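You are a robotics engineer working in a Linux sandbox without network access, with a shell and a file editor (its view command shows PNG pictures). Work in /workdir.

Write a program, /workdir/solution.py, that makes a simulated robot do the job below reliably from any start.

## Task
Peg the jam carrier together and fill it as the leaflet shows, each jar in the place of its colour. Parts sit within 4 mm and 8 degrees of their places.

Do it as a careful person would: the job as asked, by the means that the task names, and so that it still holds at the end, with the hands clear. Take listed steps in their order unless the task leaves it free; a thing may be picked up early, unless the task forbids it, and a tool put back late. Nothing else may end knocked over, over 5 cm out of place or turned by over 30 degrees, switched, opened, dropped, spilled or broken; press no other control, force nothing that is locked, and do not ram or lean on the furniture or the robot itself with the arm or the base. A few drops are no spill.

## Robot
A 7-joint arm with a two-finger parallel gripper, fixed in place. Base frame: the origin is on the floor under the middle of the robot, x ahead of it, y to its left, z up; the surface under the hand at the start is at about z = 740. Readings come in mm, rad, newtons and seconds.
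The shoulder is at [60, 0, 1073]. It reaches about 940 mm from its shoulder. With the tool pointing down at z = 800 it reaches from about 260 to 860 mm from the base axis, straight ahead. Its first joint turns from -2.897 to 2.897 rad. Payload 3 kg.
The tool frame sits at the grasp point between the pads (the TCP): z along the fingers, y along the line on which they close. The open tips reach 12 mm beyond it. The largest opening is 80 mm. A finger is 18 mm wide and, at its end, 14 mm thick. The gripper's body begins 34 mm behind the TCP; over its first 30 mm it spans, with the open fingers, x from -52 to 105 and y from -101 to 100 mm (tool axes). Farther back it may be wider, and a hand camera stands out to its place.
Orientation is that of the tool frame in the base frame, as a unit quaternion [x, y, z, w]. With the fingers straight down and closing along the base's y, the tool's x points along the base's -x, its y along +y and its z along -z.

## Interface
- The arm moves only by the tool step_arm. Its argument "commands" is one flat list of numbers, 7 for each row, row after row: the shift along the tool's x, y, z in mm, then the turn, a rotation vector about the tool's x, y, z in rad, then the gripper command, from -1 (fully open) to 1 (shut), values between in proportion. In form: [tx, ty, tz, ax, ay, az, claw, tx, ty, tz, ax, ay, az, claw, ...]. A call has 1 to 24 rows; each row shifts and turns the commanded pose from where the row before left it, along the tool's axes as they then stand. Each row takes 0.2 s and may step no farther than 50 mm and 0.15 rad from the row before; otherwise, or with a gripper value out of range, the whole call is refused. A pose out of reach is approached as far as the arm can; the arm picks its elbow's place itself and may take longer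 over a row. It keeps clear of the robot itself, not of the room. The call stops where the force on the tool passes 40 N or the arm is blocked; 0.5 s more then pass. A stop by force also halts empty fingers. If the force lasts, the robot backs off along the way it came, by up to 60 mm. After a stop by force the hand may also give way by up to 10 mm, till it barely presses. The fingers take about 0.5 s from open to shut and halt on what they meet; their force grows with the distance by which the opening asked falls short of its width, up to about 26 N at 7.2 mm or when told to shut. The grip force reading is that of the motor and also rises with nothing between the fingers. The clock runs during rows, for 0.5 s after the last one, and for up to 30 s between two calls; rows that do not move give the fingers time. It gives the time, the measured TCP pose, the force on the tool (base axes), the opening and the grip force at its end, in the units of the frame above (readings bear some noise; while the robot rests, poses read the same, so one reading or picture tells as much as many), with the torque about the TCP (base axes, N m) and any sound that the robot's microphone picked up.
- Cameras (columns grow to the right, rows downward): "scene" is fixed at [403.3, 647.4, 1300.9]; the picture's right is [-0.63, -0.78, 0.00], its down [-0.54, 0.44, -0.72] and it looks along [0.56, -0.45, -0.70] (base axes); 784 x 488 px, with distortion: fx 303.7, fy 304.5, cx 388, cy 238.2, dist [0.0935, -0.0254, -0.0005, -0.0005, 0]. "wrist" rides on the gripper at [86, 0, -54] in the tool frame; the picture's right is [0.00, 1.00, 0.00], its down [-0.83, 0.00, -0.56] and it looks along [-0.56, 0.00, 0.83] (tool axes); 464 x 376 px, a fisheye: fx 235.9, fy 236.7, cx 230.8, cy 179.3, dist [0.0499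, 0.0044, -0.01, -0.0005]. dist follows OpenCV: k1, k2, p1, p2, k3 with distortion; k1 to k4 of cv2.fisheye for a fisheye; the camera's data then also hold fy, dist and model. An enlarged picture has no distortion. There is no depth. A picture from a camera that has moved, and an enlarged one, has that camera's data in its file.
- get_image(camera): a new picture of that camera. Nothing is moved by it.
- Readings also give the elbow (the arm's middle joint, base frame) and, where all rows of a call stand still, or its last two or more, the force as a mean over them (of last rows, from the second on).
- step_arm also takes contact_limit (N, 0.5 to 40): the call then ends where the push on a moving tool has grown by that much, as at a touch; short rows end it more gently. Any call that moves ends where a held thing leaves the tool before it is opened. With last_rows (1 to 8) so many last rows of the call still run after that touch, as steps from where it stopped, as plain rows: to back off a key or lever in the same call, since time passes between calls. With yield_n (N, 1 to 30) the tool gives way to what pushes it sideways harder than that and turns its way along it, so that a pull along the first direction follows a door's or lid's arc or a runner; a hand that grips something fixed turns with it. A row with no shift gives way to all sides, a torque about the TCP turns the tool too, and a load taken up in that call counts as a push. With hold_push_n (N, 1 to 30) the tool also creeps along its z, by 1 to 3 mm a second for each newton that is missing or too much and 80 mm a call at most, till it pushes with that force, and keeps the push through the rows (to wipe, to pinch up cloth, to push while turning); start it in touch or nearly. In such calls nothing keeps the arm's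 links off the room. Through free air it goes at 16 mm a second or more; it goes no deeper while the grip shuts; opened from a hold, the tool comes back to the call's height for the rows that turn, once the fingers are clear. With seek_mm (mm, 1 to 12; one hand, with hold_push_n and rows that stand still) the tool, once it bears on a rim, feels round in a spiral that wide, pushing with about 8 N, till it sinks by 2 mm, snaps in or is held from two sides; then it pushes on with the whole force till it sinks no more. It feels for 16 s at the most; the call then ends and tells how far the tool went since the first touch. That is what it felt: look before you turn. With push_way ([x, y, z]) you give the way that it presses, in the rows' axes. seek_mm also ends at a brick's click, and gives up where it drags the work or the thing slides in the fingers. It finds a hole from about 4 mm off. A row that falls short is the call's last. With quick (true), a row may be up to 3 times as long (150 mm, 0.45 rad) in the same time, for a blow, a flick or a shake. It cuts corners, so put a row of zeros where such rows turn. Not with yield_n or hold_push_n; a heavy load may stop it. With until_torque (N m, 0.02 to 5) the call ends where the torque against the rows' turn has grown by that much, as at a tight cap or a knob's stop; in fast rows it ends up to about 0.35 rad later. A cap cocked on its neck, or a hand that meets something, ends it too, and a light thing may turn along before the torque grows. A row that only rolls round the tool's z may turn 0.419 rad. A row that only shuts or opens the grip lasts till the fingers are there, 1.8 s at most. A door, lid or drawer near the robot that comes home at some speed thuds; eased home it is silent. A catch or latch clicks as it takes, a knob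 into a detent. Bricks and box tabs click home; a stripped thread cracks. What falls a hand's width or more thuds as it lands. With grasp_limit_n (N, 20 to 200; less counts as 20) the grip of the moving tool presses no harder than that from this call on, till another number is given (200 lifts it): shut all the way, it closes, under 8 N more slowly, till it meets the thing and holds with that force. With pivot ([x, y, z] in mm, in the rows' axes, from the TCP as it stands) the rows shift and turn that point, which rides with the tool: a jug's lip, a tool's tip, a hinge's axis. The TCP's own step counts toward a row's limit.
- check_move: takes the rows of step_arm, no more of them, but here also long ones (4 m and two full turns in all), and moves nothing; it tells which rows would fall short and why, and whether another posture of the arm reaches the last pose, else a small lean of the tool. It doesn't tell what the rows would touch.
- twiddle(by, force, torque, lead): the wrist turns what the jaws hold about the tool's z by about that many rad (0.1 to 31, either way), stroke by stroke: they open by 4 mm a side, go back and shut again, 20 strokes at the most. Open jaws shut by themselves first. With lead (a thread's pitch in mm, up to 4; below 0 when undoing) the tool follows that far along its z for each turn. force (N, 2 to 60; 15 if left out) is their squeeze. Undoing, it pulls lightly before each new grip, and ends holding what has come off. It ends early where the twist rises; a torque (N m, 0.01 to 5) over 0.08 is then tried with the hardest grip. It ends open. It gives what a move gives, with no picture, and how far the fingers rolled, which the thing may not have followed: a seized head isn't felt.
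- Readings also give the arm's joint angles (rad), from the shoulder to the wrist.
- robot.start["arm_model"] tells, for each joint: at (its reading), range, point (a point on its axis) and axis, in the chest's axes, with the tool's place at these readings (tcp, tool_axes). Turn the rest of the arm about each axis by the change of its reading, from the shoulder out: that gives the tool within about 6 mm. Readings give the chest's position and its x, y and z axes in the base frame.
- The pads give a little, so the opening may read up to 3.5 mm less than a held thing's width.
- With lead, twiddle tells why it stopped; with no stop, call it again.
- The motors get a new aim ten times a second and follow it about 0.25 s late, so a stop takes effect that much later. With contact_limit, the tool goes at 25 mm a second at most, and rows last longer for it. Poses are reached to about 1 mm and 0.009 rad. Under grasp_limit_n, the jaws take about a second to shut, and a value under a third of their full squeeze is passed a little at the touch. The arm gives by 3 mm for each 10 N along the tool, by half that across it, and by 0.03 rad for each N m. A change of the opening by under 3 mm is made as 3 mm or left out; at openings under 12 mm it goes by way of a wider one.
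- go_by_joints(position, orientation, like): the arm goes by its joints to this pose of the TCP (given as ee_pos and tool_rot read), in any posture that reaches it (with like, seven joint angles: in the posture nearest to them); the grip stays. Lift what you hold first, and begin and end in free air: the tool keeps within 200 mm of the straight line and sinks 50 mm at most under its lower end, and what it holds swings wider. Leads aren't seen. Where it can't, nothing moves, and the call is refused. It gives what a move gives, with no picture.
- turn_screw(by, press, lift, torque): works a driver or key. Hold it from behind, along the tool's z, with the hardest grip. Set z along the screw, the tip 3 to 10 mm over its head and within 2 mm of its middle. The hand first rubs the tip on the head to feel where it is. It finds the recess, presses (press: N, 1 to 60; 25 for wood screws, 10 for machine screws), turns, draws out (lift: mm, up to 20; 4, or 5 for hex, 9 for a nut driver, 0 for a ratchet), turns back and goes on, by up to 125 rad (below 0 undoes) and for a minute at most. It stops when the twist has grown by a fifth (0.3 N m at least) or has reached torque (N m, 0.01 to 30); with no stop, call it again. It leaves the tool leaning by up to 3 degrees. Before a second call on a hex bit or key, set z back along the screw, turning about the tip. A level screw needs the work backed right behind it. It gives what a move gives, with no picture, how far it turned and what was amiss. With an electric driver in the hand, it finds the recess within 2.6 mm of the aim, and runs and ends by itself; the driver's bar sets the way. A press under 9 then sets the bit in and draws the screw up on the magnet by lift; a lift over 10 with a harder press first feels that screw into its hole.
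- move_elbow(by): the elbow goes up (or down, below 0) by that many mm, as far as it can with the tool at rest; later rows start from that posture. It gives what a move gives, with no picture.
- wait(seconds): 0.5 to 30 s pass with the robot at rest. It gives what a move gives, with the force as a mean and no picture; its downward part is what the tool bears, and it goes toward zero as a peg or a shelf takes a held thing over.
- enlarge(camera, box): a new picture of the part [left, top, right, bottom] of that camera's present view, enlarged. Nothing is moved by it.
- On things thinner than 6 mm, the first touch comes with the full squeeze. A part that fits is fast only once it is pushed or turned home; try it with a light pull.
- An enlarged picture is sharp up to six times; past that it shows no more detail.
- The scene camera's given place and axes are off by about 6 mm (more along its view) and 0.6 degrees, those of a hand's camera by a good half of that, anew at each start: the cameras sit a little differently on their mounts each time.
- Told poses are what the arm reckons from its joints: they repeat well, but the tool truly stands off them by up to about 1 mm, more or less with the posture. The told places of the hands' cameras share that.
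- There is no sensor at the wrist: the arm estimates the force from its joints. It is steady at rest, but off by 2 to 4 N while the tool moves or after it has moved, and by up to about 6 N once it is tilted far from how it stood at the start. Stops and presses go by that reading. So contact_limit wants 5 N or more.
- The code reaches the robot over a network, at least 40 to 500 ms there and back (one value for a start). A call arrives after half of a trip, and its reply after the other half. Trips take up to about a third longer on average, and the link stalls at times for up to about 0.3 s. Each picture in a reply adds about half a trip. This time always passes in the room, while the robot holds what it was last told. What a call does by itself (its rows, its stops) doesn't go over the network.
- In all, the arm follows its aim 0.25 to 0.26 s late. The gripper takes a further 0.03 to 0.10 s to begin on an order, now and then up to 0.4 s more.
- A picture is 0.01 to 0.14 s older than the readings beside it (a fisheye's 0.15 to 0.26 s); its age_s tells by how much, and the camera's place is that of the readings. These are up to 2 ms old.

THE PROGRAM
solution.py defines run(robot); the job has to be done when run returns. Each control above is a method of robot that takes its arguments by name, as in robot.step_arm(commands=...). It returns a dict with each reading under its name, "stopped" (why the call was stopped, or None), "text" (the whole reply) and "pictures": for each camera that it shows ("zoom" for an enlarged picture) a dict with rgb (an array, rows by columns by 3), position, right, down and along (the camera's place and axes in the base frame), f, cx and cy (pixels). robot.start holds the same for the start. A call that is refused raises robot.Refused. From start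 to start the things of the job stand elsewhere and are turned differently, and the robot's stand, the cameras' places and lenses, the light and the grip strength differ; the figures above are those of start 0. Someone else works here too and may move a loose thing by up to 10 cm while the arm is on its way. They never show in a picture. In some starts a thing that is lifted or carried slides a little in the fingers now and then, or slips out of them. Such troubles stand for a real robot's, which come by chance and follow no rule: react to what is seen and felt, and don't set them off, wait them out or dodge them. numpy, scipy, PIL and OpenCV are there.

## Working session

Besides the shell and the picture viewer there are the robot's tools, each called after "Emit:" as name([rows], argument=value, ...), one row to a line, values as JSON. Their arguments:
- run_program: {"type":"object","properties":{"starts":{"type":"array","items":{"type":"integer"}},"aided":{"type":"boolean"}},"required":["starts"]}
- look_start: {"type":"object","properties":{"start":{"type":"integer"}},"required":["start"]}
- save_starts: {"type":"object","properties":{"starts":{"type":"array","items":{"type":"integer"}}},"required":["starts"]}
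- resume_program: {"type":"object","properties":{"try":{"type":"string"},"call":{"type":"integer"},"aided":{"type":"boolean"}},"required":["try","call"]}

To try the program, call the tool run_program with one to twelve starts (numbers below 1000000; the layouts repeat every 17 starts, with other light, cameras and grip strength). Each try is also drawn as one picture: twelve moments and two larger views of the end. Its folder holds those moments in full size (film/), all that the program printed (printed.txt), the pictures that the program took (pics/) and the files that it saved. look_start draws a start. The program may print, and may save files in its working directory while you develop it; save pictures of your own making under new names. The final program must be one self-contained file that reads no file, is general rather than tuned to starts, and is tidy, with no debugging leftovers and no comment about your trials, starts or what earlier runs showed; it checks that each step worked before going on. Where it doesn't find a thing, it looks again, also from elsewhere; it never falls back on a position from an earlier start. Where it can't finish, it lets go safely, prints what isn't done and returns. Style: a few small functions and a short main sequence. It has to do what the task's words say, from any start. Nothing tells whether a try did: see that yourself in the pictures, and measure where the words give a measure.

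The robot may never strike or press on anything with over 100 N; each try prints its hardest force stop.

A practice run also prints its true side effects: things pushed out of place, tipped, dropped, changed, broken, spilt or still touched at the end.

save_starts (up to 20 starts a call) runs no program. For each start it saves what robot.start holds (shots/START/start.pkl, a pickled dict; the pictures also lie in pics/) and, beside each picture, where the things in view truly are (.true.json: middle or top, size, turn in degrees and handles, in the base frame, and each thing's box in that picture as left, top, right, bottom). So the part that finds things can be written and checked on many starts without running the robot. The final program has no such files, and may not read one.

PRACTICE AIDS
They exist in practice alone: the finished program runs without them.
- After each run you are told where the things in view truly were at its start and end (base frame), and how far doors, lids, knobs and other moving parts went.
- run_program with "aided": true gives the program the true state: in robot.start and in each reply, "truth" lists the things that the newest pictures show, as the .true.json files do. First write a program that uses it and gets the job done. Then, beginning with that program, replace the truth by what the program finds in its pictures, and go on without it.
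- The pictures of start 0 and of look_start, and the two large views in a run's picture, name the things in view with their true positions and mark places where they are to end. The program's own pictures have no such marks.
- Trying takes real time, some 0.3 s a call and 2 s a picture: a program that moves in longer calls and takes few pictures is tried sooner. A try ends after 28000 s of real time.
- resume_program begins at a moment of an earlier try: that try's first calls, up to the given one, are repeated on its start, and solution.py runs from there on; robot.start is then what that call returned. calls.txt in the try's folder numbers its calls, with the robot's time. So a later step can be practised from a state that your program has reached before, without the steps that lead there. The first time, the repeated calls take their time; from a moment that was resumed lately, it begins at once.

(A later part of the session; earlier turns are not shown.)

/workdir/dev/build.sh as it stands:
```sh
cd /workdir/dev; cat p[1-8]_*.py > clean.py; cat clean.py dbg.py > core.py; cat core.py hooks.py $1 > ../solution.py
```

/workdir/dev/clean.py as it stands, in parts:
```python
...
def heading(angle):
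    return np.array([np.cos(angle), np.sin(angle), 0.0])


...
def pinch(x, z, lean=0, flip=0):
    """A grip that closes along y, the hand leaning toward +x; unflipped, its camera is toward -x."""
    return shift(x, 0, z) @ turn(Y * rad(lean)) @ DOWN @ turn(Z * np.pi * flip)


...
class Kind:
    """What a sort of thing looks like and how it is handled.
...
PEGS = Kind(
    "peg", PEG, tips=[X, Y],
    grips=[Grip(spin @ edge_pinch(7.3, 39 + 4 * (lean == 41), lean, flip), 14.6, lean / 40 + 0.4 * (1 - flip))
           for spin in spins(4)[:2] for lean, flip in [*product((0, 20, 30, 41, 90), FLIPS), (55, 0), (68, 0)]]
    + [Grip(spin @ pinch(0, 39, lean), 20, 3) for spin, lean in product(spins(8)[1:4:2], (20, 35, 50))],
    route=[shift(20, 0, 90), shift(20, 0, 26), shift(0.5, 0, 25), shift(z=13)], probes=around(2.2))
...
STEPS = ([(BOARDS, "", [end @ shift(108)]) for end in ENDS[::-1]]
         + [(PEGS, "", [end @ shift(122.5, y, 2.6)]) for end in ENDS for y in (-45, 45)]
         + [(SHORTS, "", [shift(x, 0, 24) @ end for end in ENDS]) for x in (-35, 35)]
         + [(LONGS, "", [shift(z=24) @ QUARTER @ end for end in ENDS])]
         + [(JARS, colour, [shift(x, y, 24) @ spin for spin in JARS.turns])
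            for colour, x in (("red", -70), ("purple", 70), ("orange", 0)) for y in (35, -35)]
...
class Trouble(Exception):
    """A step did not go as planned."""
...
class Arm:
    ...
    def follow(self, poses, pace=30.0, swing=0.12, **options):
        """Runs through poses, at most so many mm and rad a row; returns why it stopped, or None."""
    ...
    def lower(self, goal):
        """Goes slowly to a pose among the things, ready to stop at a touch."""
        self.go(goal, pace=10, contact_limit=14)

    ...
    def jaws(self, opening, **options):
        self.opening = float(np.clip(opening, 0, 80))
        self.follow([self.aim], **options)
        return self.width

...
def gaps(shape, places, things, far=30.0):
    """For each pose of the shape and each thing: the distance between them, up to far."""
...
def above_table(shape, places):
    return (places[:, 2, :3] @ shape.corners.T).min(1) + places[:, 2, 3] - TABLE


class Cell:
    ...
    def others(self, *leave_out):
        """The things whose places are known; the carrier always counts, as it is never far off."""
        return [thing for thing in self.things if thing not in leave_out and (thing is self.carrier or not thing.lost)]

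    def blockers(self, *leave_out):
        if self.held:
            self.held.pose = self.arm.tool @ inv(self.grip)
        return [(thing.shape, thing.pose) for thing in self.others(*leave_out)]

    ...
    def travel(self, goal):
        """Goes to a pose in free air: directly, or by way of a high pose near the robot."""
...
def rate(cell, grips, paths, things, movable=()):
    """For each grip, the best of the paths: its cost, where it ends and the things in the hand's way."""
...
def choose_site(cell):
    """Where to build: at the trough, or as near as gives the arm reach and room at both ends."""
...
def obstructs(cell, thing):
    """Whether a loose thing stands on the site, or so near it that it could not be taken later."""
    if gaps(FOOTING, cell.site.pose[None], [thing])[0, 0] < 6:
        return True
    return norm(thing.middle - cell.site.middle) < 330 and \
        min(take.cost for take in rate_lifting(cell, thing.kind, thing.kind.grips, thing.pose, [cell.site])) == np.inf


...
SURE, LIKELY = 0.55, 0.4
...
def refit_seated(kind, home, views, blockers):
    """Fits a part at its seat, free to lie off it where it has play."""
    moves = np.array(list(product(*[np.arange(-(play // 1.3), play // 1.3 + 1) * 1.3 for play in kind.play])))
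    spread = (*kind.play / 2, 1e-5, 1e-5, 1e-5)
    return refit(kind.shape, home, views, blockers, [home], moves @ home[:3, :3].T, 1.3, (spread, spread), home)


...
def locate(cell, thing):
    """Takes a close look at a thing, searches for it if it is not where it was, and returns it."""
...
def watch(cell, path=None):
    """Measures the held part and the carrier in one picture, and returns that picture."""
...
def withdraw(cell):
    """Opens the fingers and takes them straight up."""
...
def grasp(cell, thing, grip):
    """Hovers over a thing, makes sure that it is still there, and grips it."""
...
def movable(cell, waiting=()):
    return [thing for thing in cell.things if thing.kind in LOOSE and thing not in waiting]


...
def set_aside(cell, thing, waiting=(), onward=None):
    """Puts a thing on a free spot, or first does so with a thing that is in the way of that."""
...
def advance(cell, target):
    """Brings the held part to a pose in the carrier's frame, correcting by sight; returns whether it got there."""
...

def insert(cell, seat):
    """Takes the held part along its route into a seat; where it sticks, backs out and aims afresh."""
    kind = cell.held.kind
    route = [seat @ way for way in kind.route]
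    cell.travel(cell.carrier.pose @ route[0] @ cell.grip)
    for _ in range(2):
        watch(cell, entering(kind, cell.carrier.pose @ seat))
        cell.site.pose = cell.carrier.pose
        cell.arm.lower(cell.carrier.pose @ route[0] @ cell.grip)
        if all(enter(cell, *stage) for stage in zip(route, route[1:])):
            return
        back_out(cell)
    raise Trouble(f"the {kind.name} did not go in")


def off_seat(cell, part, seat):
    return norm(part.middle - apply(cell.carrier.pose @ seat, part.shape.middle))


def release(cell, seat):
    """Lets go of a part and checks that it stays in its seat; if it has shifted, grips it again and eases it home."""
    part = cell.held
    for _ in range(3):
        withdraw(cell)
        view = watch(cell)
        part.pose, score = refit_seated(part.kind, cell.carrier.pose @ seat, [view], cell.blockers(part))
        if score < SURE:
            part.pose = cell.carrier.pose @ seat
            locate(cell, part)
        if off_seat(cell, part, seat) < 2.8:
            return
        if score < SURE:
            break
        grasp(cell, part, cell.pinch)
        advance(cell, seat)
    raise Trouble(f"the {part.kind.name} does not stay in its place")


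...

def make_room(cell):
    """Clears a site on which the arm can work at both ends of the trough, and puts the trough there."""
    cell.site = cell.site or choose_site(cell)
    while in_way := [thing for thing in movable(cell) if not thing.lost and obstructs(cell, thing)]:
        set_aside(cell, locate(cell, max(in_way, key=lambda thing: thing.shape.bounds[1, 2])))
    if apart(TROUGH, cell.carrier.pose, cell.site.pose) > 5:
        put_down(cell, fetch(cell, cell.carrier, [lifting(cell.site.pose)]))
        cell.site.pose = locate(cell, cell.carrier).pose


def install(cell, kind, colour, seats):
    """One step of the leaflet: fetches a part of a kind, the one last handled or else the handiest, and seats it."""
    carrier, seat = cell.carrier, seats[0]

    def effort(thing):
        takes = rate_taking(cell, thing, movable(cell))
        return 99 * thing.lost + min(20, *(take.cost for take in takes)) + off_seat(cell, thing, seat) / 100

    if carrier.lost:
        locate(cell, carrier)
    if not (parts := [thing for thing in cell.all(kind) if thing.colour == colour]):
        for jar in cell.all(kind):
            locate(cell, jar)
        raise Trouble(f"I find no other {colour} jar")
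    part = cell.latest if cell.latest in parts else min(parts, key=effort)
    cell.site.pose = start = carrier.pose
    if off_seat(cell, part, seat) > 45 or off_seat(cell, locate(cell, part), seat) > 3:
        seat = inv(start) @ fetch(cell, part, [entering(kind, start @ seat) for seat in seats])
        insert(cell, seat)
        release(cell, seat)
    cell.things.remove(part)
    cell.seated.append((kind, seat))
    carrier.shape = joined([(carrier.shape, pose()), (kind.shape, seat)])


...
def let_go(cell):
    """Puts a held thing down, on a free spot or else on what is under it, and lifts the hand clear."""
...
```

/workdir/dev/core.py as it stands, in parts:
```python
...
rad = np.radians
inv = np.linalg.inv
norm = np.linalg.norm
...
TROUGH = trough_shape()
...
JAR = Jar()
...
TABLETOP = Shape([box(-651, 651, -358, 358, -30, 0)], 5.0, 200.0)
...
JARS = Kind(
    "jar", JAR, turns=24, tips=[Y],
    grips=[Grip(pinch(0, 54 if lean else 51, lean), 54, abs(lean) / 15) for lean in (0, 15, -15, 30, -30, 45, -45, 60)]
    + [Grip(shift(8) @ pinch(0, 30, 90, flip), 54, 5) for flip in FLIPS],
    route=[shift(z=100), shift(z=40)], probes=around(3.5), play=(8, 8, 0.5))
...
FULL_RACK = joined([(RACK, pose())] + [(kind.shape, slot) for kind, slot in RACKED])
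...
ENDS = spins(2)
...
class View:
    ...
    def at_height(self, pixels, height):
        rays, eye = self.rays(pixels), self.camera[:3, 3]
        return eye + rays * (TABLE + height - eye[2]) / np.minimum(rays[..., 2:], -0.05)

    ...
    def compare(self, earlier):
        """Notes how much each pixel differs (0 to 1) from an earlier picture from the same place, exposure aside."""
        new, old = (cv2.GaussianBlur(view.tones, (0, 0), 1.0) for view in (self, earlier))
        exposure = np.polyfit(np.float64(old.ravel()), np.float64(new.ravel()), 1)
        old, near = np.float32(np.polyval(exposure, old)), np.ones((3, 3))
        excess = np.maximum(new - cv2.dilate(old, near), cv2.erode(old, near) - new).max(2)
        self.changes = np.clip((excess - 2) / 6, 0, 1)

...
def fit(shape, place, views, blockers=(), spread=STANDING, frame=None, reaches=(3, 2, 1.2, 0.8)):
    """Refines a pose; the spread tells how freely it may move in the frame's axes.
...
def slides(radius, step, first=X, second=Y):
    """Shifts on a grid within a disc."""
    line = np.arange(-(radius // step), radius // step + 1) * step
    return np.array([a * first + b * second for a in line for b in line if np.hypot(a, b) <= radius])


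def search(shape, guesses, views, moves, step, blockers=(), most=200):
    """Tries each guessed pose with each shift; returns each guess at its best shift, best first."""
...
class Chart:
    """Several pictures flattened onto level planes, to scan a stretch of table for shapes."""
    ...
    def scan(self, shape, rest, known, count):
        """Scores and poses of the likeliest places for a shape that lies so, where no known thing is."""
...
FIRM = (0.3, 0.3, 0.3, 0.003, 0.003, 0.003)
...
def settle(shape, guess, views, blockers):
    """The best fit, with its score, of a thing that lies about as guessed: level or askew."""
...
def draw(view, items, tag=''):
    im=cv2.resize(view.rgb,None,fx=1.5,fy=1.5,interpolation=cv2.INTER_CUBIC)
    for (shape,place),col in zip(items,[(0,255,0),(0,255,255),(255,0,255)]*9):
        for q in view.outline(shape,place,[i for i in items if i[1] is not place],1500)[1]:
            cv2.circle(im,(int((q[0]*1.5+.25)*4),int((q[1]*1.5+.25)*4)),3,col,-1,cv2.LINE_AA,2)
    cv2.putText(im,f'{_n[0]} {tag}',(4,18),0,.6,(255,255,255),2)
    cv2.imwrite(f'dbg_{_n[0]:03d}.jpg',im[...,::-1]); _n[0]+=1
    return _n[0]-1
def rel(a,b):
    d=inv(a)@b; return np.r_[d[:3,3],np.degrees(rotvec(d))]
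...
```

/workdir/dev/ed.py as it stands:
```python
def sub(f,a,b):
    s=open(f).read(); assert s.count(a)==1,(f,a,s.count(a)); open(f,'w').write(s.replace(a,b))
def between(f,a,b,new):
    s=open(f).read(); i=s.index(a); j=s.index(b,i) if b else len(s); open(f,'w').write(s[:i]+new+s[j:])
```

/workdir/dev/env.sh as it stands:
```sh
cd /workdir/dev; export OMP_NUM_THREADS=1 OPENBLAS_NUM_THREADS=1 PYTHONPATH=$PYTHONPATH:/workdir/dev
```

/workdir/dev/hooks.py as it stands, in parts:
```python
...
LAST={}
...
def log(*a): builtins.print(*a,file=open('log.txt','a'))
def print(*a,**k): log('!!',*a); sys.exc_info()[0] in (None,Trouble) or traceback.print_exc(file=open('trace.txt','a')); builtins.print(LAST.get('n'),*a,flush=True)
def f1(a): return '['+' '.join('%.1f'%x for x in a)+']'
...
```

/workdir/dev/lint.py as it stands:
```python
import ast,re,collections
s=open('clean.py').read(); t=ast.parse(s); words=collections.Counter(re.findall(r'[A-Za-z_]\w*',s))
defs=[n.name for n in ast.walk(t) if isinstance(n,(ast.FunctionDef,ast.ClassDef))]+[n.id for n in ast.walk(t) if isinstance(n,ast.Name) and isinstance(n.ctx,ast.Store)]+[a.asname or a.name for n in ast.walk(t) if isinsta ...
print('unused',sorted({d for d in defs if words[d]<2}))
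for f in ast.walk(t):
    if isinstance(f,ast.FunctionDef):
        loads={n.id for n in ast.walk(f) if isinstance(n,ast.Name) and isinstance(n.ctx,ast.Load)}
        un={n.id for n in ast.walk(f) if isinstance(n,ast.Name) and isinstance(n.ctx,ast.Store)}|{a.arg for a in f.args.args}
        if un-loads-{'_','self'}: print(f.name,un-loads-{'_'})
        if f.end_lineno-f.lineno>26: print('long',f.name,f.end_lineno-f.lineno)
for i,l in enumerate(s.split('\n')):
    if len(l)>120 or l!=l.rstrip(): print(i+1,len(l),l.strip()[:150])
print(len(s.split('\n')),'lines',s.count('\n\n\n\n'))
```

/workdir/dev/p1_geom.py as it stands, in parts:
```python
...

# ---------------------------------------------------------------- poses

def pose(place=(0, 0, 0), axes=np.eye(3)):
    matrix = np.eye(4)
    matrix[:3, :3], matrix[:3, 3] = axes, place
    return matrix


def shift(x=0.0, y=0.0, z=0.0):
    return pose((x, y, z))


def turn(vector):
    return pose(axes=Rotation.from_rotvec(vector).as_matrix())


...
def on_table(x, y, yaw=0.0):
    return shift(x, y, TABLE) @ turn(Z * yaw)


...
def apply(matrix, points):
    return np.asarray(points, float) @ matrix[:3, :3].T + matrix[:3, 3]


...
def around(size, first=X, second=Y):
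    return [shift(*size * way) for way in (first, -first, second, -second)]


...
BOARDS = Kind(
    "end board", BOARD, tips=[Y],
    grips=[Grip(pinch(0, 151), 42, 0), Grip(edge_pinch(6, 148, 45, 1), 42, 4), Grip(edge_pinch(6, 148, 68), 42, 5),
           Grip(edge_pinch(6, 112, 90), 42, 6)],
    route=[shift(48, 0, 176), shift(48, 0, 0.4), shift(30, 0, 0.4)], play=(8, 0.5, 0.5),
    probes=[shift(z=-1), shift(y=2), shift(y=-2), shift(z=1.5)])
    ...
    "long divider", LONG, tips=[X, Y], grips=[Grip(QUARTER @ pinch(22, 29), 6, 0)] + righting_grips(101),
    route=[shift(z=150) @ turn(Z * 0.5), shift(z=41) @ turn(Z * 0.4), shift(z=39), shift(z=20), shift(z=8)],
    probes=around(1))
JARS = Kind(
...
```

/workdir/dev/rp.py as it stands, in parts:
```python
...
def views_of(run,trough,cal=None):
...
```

```bash
cd /workdir/dev; . ./env.sh; cat > /tmp/e.py <<'E'
from ed import *
sub('p1_geom.py','''shift(z=39), shift(z=20), shift(z=8)],
    probes=around(1))''','''shift(z=39), shift(z=21.5), shift(z=8)],
    probes=around(0.8, Y, X) + [shift(y=y) for y in (1.5, -1.5, 0.4, -0.4)])''')
between('p8_main.py','def release(cell, seat):','# ------------------------------------------------------','''def regrip(cell, part, home, grip):
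    """Grips a part that lies a little off its home, with the hand at home; shutting centres it between the fingers."""
    offset = (home - part.pose)[:3, 3] @ (home @ grip.pose)[:3, :3]
    grasp(cell, part, grip._replace(pose=grip.pose @ shift(*offset)))
    cell.grip = grip.pose @ shift(*offset * (X + Z))


def release(cell, seat, grip):
    """Lets go of a part and checks that it stays in its seat; if it has shifted, grips it again and eases it home."""
    part = cell.held
    for _ in range(4):
        withdraw(cell)
        view = watch(cell)
        part.pose, score = refit_seated(part.kind, cell.carrier.pose @ seat, [view], cell.blockers(part))
        if score < SURE:
            part.pose = cell.carrier.pose @ seat
            locate(cell, part)
        if off_seat(cell, part, seat) < 2.8:
            return
        if score < SURE:
            break
        regrip(cell, part, cell.carrier.pose @ seat, grip)
        advance(cell, seat)
    raise Trouble(f"the {part.kind.name} does not stay in its place")


''')
sub('p8_main.py','''def make_room(cell):
    """Clears a site on which the arm can work at both ends of the trough, and puts the trough there."""
    cell.site = cell.site or choose_site(cell)
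    while in_way := [thing for thing in movable(cell) if not thing.lost and obstructs(cell, thing)]:
        set_aside(cell, locate(cell, max(in_way, key=lambda thing: thing.shape.bounds[1, 2])))
''','''def clear_site(cell):
    while in_way := [thing for thing in movable(cell) if not thing.lost and obstructs(cell, thing)]:
        set_aside(cell, locate(cell, max(in_way, key=lambda thing: thing.shape.bounds[1, 2])))


def make_room(cell):
    """Clears a site on which the arm can work at both ends of the trough, and puts the trough there."""
    cell.site = cell.site or choose_site(cell)
    clear_site(cell)
''')
sub('p8_main.py','''    cell.site.pose = start = carrier.pose
''','''    cell.site.pose = start = carrier.pose
    if kind is BOARDS:
        clear_site(cell)
''')
sub('p8_main.py','''        insert(cell, seat)
        release(cell, seat)
''','''        grip = cell.pinch
        insert(cell, seat)
        release(cell, seat, grip)
''')
E
python3 /tmp/e.py; sh build.sh; cp clean.py ../solution.py; python3 lint.py; cat t33.py; cat dg.sh
```

```text
unused ['run']
edges {'eye'}
1808 lines 0
# coverage of peg recovery: random lying pegs near where pegs stand
from t28 import *
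rng=np.random.default_rng(int(sys.argv[1])); out=[]
cases=(('024_start5',18),('024_start1',5),('024_start2',4),('024_start9',17),('024_start11',3),('024_start8',6),('024_start6',5),('024_start4',3),('026_start10',4),('026_start14',3),('026_start0',4),('026_start15',6))
for run,n in cases[int(sys.argv[1])%2::2]:
    c=cell_of(run,n); cnt=0; print('\n',run,end=': ')
    while cnt<8:
        pg=rng.choice(c.all(PEGS)); old=pg.pose; things=c.others(pg)
        k=rng.integers(2); xy=old[:2,3]+rng.normal(0,45,2); ok=False
        for lev in (0,16,26):
            place=on_table(*xy,rng.uniform(0,6.28))@shift(z=lev)@PEGS.rests[2-k]
            g=gaps(PEG,place[None],things,60.)[0]
            if g.min()>-0.5 and (lev==0 or min(t.shape.depth(apply(inv(t.pose),[*xy,TABLE+lev-3])) for t in supports(c))<0): ok=True; break
        if not ok or c.overhang(PEG.corners,place[None])[0]>30: continue
        cnt+=1; pg.pose=place; t0=time.time(); mv=movable(c,(pg,))
        a=rate_taking(c,pg,mv); G=makeshift_grips(pg); b=rate(c,G,[lifting(place)],things,mv)
        r='U' if min(o.cost for o in a)<np.inf else 'M' if min(o.cost for o in b)<np.inf else '-'
        if r=='-': pickle.dump((run,n,c.things.index(pg),place),open('/tmp/pg%s_%d.pkl'%(sys.argv[1],len(out)),'wb'))
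        if 0:
            for ang in (25,-25,50,-50):
                mid=pose(pg.middle); pg.pose=mid@turn(Z*rad(ang))@inv(mid)@place
                G=[g._replace(width=min(66,g.width+52*abs(np.sin(rad(ang))))) for g in makeshift_grips(pg) if g.width<20 and abs(g.pose[2,3]-26)<12]
                if min(o.cost for o in rate(c,G,[lifting(pg.pose)],things,mv))<np.inf: r='S'; break
        out.append(r); print(r+('' if r in'UM' else '#%d(%s %d r%d l%d)'%(len(out)-1,things[g.argmin()].kind.name[:4],g.min(),norm(xy-(60,0)),lev)),end=' ',flush=True); pg.pose=old
print({k:out.count(k) for k in set(out)})
#!/bin/sh
# digest: dg.sh RUN START [width]
grep -E "^(!!|DROP|PUSH|REVIEW|== STEP|  found| PUT|PICK)" /workdir/runs/$1_start$2/log.txt | sed -e 's/; trying again//' -e 's/ cost [0-9.]*//' -e 's/\.[0-9]\([] ]\)/\1/g' -e 's/the arm stopped: stopped in row [0-9]*: //' -e 's/; the commanded pose is now the measured one//' | uniq | awk '/^== STEP/{printf "\n%s %s: ",$3,$4;next}{printf "%s | ",$0}' | cut -c1-${3:-700} | grep -E "${4:-.}"
```

```bash
cd /workdir/dev; cat drop.py; cd ../runs; grep -h -B4 -A6 "left the tool" 028_*/log.txt 029_*/log.txt | grep -E "PICK|stop:|found|!! I|!! the [^a]" | cut -c1-110 | sed 's/stopped in //; s/the held thing left the tool.*call/LEFT call/' | head -70
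```

```text
# ---- DEV ONLY: deliberate drops, to test the recovery
ODDS={'peg':.9,'jar':.3,'end board':0,'short divider':0,'long divider':0,'handle':0,'trough':0}
LAST['stop']=7; LAST['cap']=3300
def _let_fall(cell,poses,pace):
    arm=cell.arm; real=arm.robot; claw=1-(cell.pinch.width+6)/40
    class R:
        def step_arm(s,commands,**k):
            c=list(commands); n=len(c)//7
            for i in range(max(0,n-3),n): c[7*i+6]=claw
            return real.step_arm(commands=c,**k)
    arm.robot=R()
    try: arm.follow(poses,pace=pace)
    finally: arm.robot=real
    arm.jaws(0); raise Trouble('DEV DROP')
_PICK=pick
def pick(cell,thing,plan):
    r=LAST.setdefault('rng',np.random.default_rng(int(abs(cell.carrier.pose[0,3])*1000)))
    if getattr(thing,'fell',0) or r.random()>ODDS[thing.kind.name]: return _PICK(cell,thing,plan)
    thing.fell=1; arm=cell.arm
    if r.random()<.75:
        h=r.uniform(30,150); log('DROP',thing.kind.name,'lift %d'%h,'at',f1(thing.middle[:2]),'call',NC[0])
        thing.pose=plan.start; remember(cell,thing); grasp(cell,thing,plan.grip); _let_fall(cell,[shift(z=h)@arm.aim],12)
    _PICK(cell,thing,plan); LAST['fall']=(cell,r.uniform(40,120))
_SW=Arm.swing
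def _swing(self,goal,joints):
    if not LAST.get('fall'): return _SW(self,goal,joints)
    cell,far=LAST.pop('fall'); T=self.kinematics.forward(np.linspace(self.joints,joints,40))[0]
    k=min(20,int(np.argmax(np.r_[norm(T[:,:3,3]-T[0,:3,3],axis=1)>far,True])))
    log('DROP',cell.held.kind.name,'swing %d'%far,'height %d'%above_table(cell.held.shape,(self.tool@inv(cell.grip))[None])[0],'call',NC[0])
    _let_fall(cell,[T[k]],35)
Arm.swing=_swing
_P2=persist
def persist(cell,step,*a):
    try: return _P2(cell,step,*a)
    except Trouble as t:
        print('GAVE UP:',t); let_go(cell); cell.held=None; cell.trail=[]
        if cell.latest in cell.things and cell.latest is not cell.carrier: cell.latest.kind=Kind('junk',cell.latest.shape)
        KINDS['junk']=cell.latest.kind
REPEATS=2
PICK short divider  grip 0 cost 1.5 at [362.9 384.3] call 393
  stop: row 4: the held thing left the tool; the commanded pose is now the measured one [-0.5 0.7 1
  found [363.3 383.0 763.0] u1.00
PICK short divider  grip 0 cost 1.5 at [363.3 383.0] call 423
PICK jar red grip 0 cost 0.0 at [600.1 32.3] call 33
  stop: row 3: the held thing left the tool; the commanded pose is now the measured one [0.5 -1.6 0
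  found [568.1 -12.7 767.1] u0.00
PICK short divider  grip 0 cost 1.5 at [293.5 428.1] call 492
PICK jar red grip 1 cost 1.9 at [593.4 85.8] call 456
  stop: row 4: the held thing left the tool; the commanded pose is now the measured one [-0.4 -0.7 
  found [607.6 108.4 772.9] u1.00
PICK jar red grip 1 cost 1.9 at [607.7 108.7] call 488
PICK end board  grip 0 cost 0.0 at [268.2 466.8] call 119
  stop: row 3: the held thing left the tool; the commanded pose is now the measured one [-1.9 0.0 0
  found [267.2 466.4 826.0] u1.00
PICK end board  grip 0 cost 0.0 at [267.5 466.7] call 150
PICK handle  grip 0 cost 0.7 at [547.7 90.2] call 706
  stop: row 4: the held thing left the tool; the commanded pose is now the measured one [-2.1 1.2 -
  found [547.9 89.2 746.0] u1.00
PICK handle  grip 0 cost 0.7 at [548.0 89.4] call 737
PICK peg  grip 2 cost 2.6 at [350.9 631.2] call 254
  stop: row 5: the held thing left the tool; the commanded pose is now the measured one [0.1 -0.2 0
  found [453.2 740.5 747.0] u0.00
!! I find no way to take the peg; trying again
PICK peg  grip 1 cost 0.6 at [536.6 508.8] call 234
  stop: row 1: the held thing left the tool; the commanded pose is now the measured one [0.9 0.6 -0
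  found [564.3 478.5 747.2] u0.00
PICK peg  grip 30 cost 2.7 at [565.5 477.9] call 266
PICK short divider  grip 0 cost 1.5 at [199.1 445.0] call 427
  stop: row 4: the held thing left the tool; the commanded pose is now the measured one [-0.5 -0.8 
  found [216.5 460.7 772.1] u0.99
PICK short divider  grip 0 cost 1.2 at [214.9 460.9] call 459
```

```bash
cd /workdir/dev; . ./env.sh; cat > t45.py <<'E'
from rp import *
get=views_of('034_start56',(527,265,-49))
V=[get(i,67) for i in (221,223,224,225,226)]
ch=Chart([V[0]],V[0].at_height(V[0].centre,0),300)
p=[p for m,p in ch.scan(JAR,JARS.rests[1],[],5) if norm(apply(p,JAR.middle)[:2]-(991,80))<10][0]
c=pose(apply(p,JAR.middle)); os.chdir('/tmp'); ims=[]
for e in ENDS:
    for vs in (V[1:3],V[1:],V[4:]):
        q,s=settle(JAR,c@e@inv(c)@p,vs,[]); print(apply(q,JAR.middle),q[:3,2].round(2),round(s,2),[round(fit(JAR,q,[v],[],FIRM)[1],2) for v in V])
    for v in (V[1],V[2],V[4]): ims.append(cv2.resize(cv2.imread('dbg_%03d.jpg'%draw(v,[(JAR,q)])),(440,440)))
cv2.imwrite('/tmp/a.jpg',np.vstack([np.hstack(ims[:3]),np.hstack(ims[3:])]))
# change chart
old=get(218,67); V[0].compare(old); ch=Chart([V[0]],np.array([900,60,740]),300)
for rest in JARS.rests:
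  for lev in (0,16,25):
    for m,p in ch.scan(JAR,shift(z=lev)@rest,[],4):
        q,s=settle(JAR,p,[V[0]],[]); print(lev,round(m,2),apply(p,JAR.middle),'u',p[2,2].round(1),'->',apply(q,JAR.middle),round(s,2))
E
python3 t45.py
```

```text
cal 0.9231083 [-0.4  1.2 -2.4  0.2 -0.2 -0. ]
[990.7  81.4 768.8] [ 0.6  0.8 -0. ] 0.84 [np.float32(0.67), np.float32(0.92), np.float32(0.93), np.float32(0.81), np.float32(0.84)]
[990.6  81.4 768.7] [0.6 0.8 0. ] 0.77 [np.float32(0.67), np.float32(0.92), np.float32(0.92), np.float32(0.84), np.float32(0.85)]
[990.7  81.4 768.7] [0.6 0.8 0. ] 0.78 [np.float32(0.64), np.float32(0.91), np.float32(0.92), np.float32(0.84), np.float32(0.85)]
[992.6  82.4 767.1] [-0.6 -0.8  0. ] 0.54 [np.float32(0.51), np.float32(0.58), np.float32(0.51), np.float32(0.59), np.float32(0.55)]
[992.5  82.2 767.1] [-0.6 -0.8  0. ] 0.54 [np.float32(0.54), np.float32(0.58), np.float32(0.52), np.float32(0.6), np.float32(0.58)]
[992.6  82.3 767.1] [-0.6 -0.8 -0. ] 0.58 [np.float32(0.51), np.float32(0.6), np.float32(0.49), np.float32(0.61), np.float32(0.58)]
0 0.5 [968.   68.  772.9] u 1.0 -> [969.7  65.9 772.9] 0.42
0 0.46 [940.   40.  772.9] u 1.0 -> [940.   42.9 772.9] 0.27
0 0.31 [748.  -52.  772.9] u 1.0 -> [745.4 -50.3 772.9] 0.13
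0 0.3 [ 784.  -116.   772.9] u 1.0 -> [ 781.7 -114.1  772.9] 0.33
16 0.46 [952.   52.  788.9] u 1.0 -> [969.4  60.9 777.2] 0.36
16 0.43 [924.   28.  788.9] u 1.0 -> [922.7  25.4 788.9] 0.19
16 0.33 [816.  -16.  788.9] u 1.0 -> [819.9  -8.  782.4] 0.71
16 0.31 [748.  -56.  788.9] u 1.0 -> [737.8 -43.6 791.4] 0.73
25 0.43 [944.   48.  797.9] u 1.0 -> [960.1  56.6 784.4] 0.36
25 0.42 [920.   24.  797.9] u 1.0 -> [919.8  24.5 797.9] 0.16
25 0.31 [748.  -52.  797.9] u 1.0 -> [737.8 -42.4 800.8] 0.73
0 0.55 [992.   80.  767.1] u 0.0 -> [992.6  81.1 767.1] 0.57
0 0.45 [964.   64.  767.1] u 0.0 -> [965.5  63.9 767.1] 0.25
0 0.44 [964.   48.  767.1] u 0.0 -> [963.6  45.1 767.1] 0.19
0 0.39 [780.  -88.  767.1] u 0.0 -> [771.8 -76.9 767.1] 0.73
16 0.51 [980.   68.  783.1] u 0.0 -> [985.1  75.5 772.6] 0.55
16 0.35 [772.  -84.  783.1] u 0.0 -> [771.9 -84.7 783.1] 0.65
16 0.35 [1000.   104.   783.1] u 0.0 -> [998.1 104.4 783.1] 0.37
16 0.34 [744.  -56.  783.1] u 0.0 -> [740.4 -55.  783.1] 0.41
25 0.49 [964.   56.  792.1] u 0.0 -> [981.1  68.3 773.5] 0.39
25 0.34 [1008.    88.   792.1] u 0.0 -> [1008.9   84.3  792.1] 0.29
25 0.33 [736.  -44.  792.1] u 0.0 -> [734.3 -37.3 796.9] 0.5
25 0.31 [ 780.  -100.   792.1] u 0.0 -> [ 780.7 -100.6  792.1] 0.48
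```

View /tmp/a.jpg

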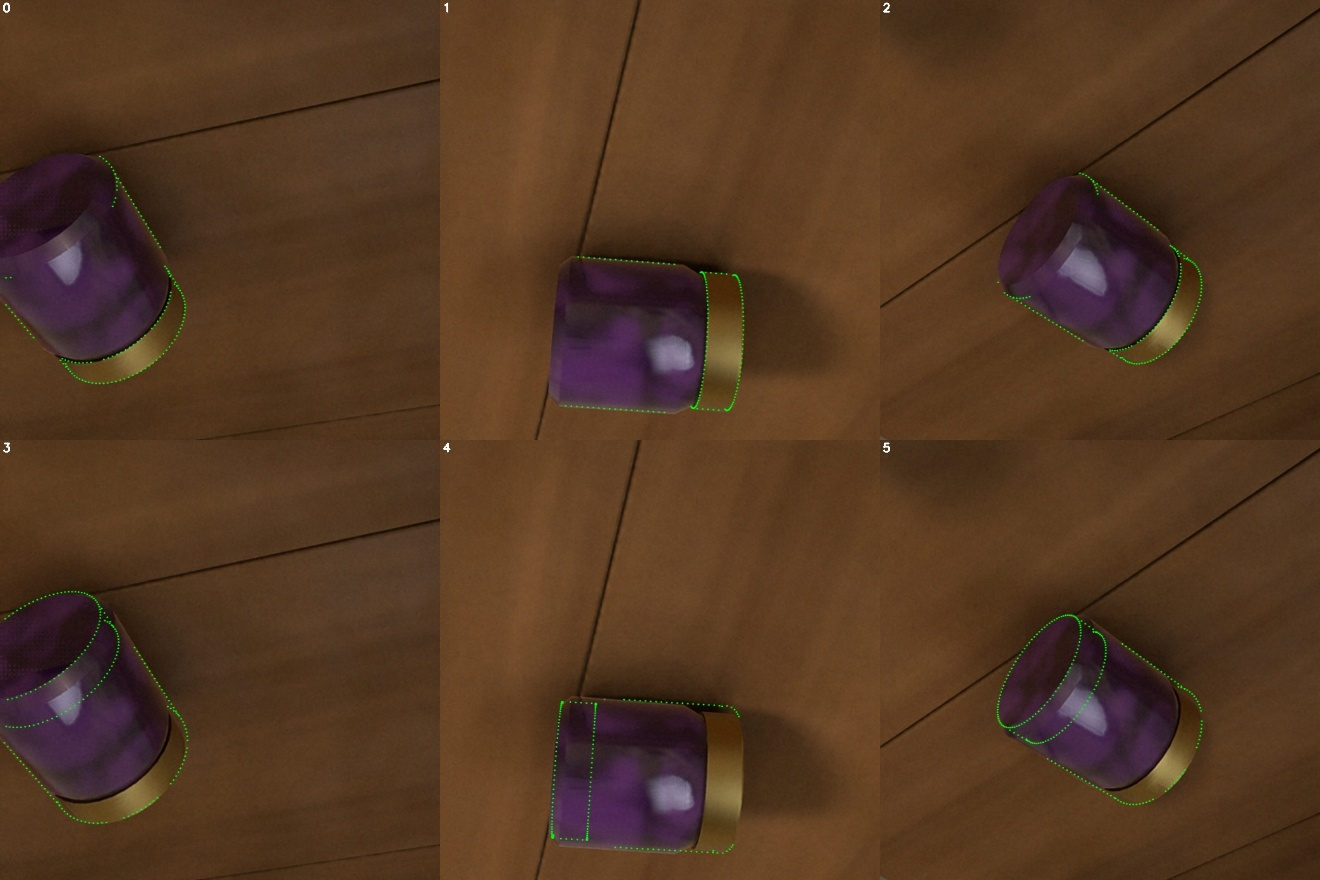

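```bash
cd /workdir/dev; . ./env.sh; cat > t47.py <<'E'
from rp import *
os.chdir('/tmp')
get=views_of('034_start56',(527,265,-49)); V=[get(i) for i in range(5)]
rack=on_table(344,369,rad(-50))@shift(-82)
guesses=[rack@turn(Z*yaw)@shift(330,200) for yaw in rad(np.arange(-15,16,.75))]
bl=[(FULL_RACK,rack),(TROUGH,on_table(527,265,rad(-49)))]
S=search(TABLETOP,guesses,V,slides(130,8),8,bl,100)
for t in S[:3]:
    t,s=fit(TABLETOP,t,V,bl,reaches=(12,8,6,4,3)); print(rel(rack,t),s,apply(inv(t),[991,81,740]))
t,s=fit(TABLETOP,S[0],V,bl,reaches=(12,8,6,4,3))
cv2.imwrite('/tmp/a.jpg',np.hstack([cv2.resize(cv2.imread('dbg_%03d.jpg'%draw(v,[(TABLETOP,t)])),(440,440)) for v in (V[0],V[2],V[4])]))
E
python3 t47.py
```

```text
cal 0.9231083 [-0.4  1.2 -2.4  0.2 -0.2 -0. ]
[279.8 242.4   0.    0.    0.    5.1] 0.65049624 [443.1  29.    0. ]
[279.8 242.4   0.    0.    0.    5.1] 0.64885306 [443.1  29.    0. ]
[279.8 242.4   0.    0.    0.    5.1] 0.65070957 [443.1  29.    0. ]
```

View /tmp/a.jpg

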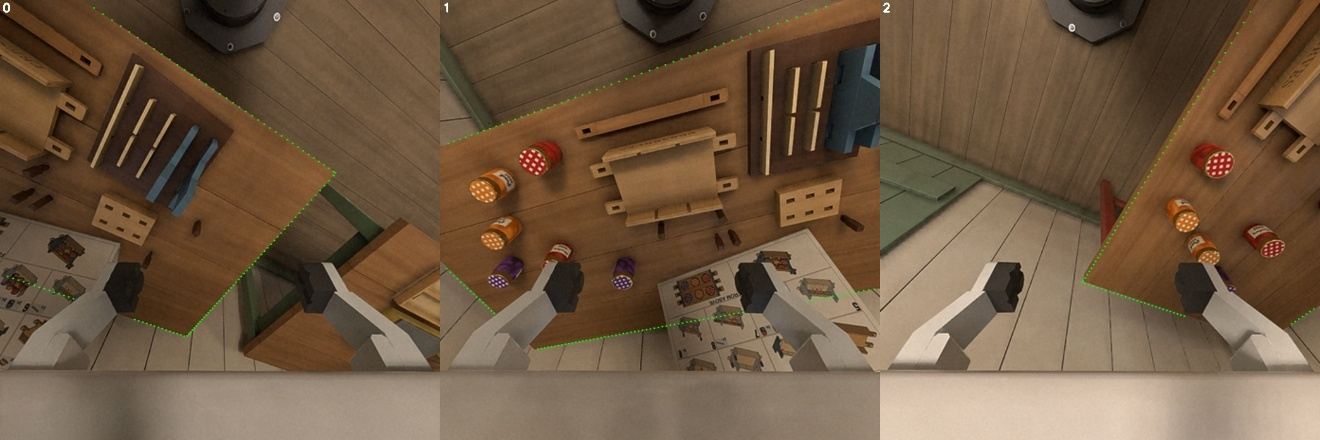

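```bash
cd /workdir/dev; . ./env.sh; cat > drop2.py <<'E'

# ---- DEV ONLY: topples jars and pegs near where they stood
LAST['cap']=2700
STEPS[:]=[s for s in STEPS if s[0] is JARS][::2]+[s for s in STEPS if s[0] is PEGS][:2]+[s for s in STEPS if s[0] is JARS][1::2]
_PICK=pick
def pick(cell,thing,plan):
    r=LAST.setdefault('rng',np.random.default_rng(int(abs(cell.carrier.pose[0,3])*1000)))
    _PICK(cell,thing,plan); arm=cell.arm
    if getattr(thing,'fell',0) or thing.kind not in (JARS,PEGS) or LAST['n']==0: return
    things=cell.others(thing); o=cell.origin; mid=apply(o,thing.shape.middle)
    for _ in range(80):
        a=r.uniform(0,6.28); P=shift(*mid)@shift(*r.normal(0,30,2))@turn(heading(a)*rad(r.uniform(48,60)))@shift(*-mid)@o
        P=shift(z=r.uniform(6,25)-above_table(thing.shape,P[None])[0])@P
        g=cell.pinch._replace(gape=20)
        if gaps(thing.shape,P[None],things).min()>4 and rate(cell,[g],[[shift(z=70)@P,shift(z=30)@P,P]],things)[0].cost<4: break
    else: return
    thing.fell=1; cell.travel(shift(z=70)@P@cell.grip); arm.lower(P@cell.grip)
    log('DROP',thing.kind.name,'at',f1(apply(P,thing.shape.middle)),'call',NC[0])
    arm.jaws(g.opening); arm.follow([shift(z=70)@arm.aim],pace=10,contact_limit=15); arm.jaws(0); raise Trouble('DEV DROP')
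_P2=persist
def persist(cell,step,*a):
    try: return _P2(cell,step,*a)
    except Trouble as t:
        print('GAVE UP:',t); let_go(cell); cell.held=None; cell.trail=[]
        if cell.latest in cell.things and cell.latest is not cell.carrier: cell.latest.kind=Kind('junk',cell.latest.shape); KINDS['junk']=cell.latest.kind
REPEATS=2
def inspect(cell): return []
E
sh build.sh drop2.py
```

```text
(no output)
```

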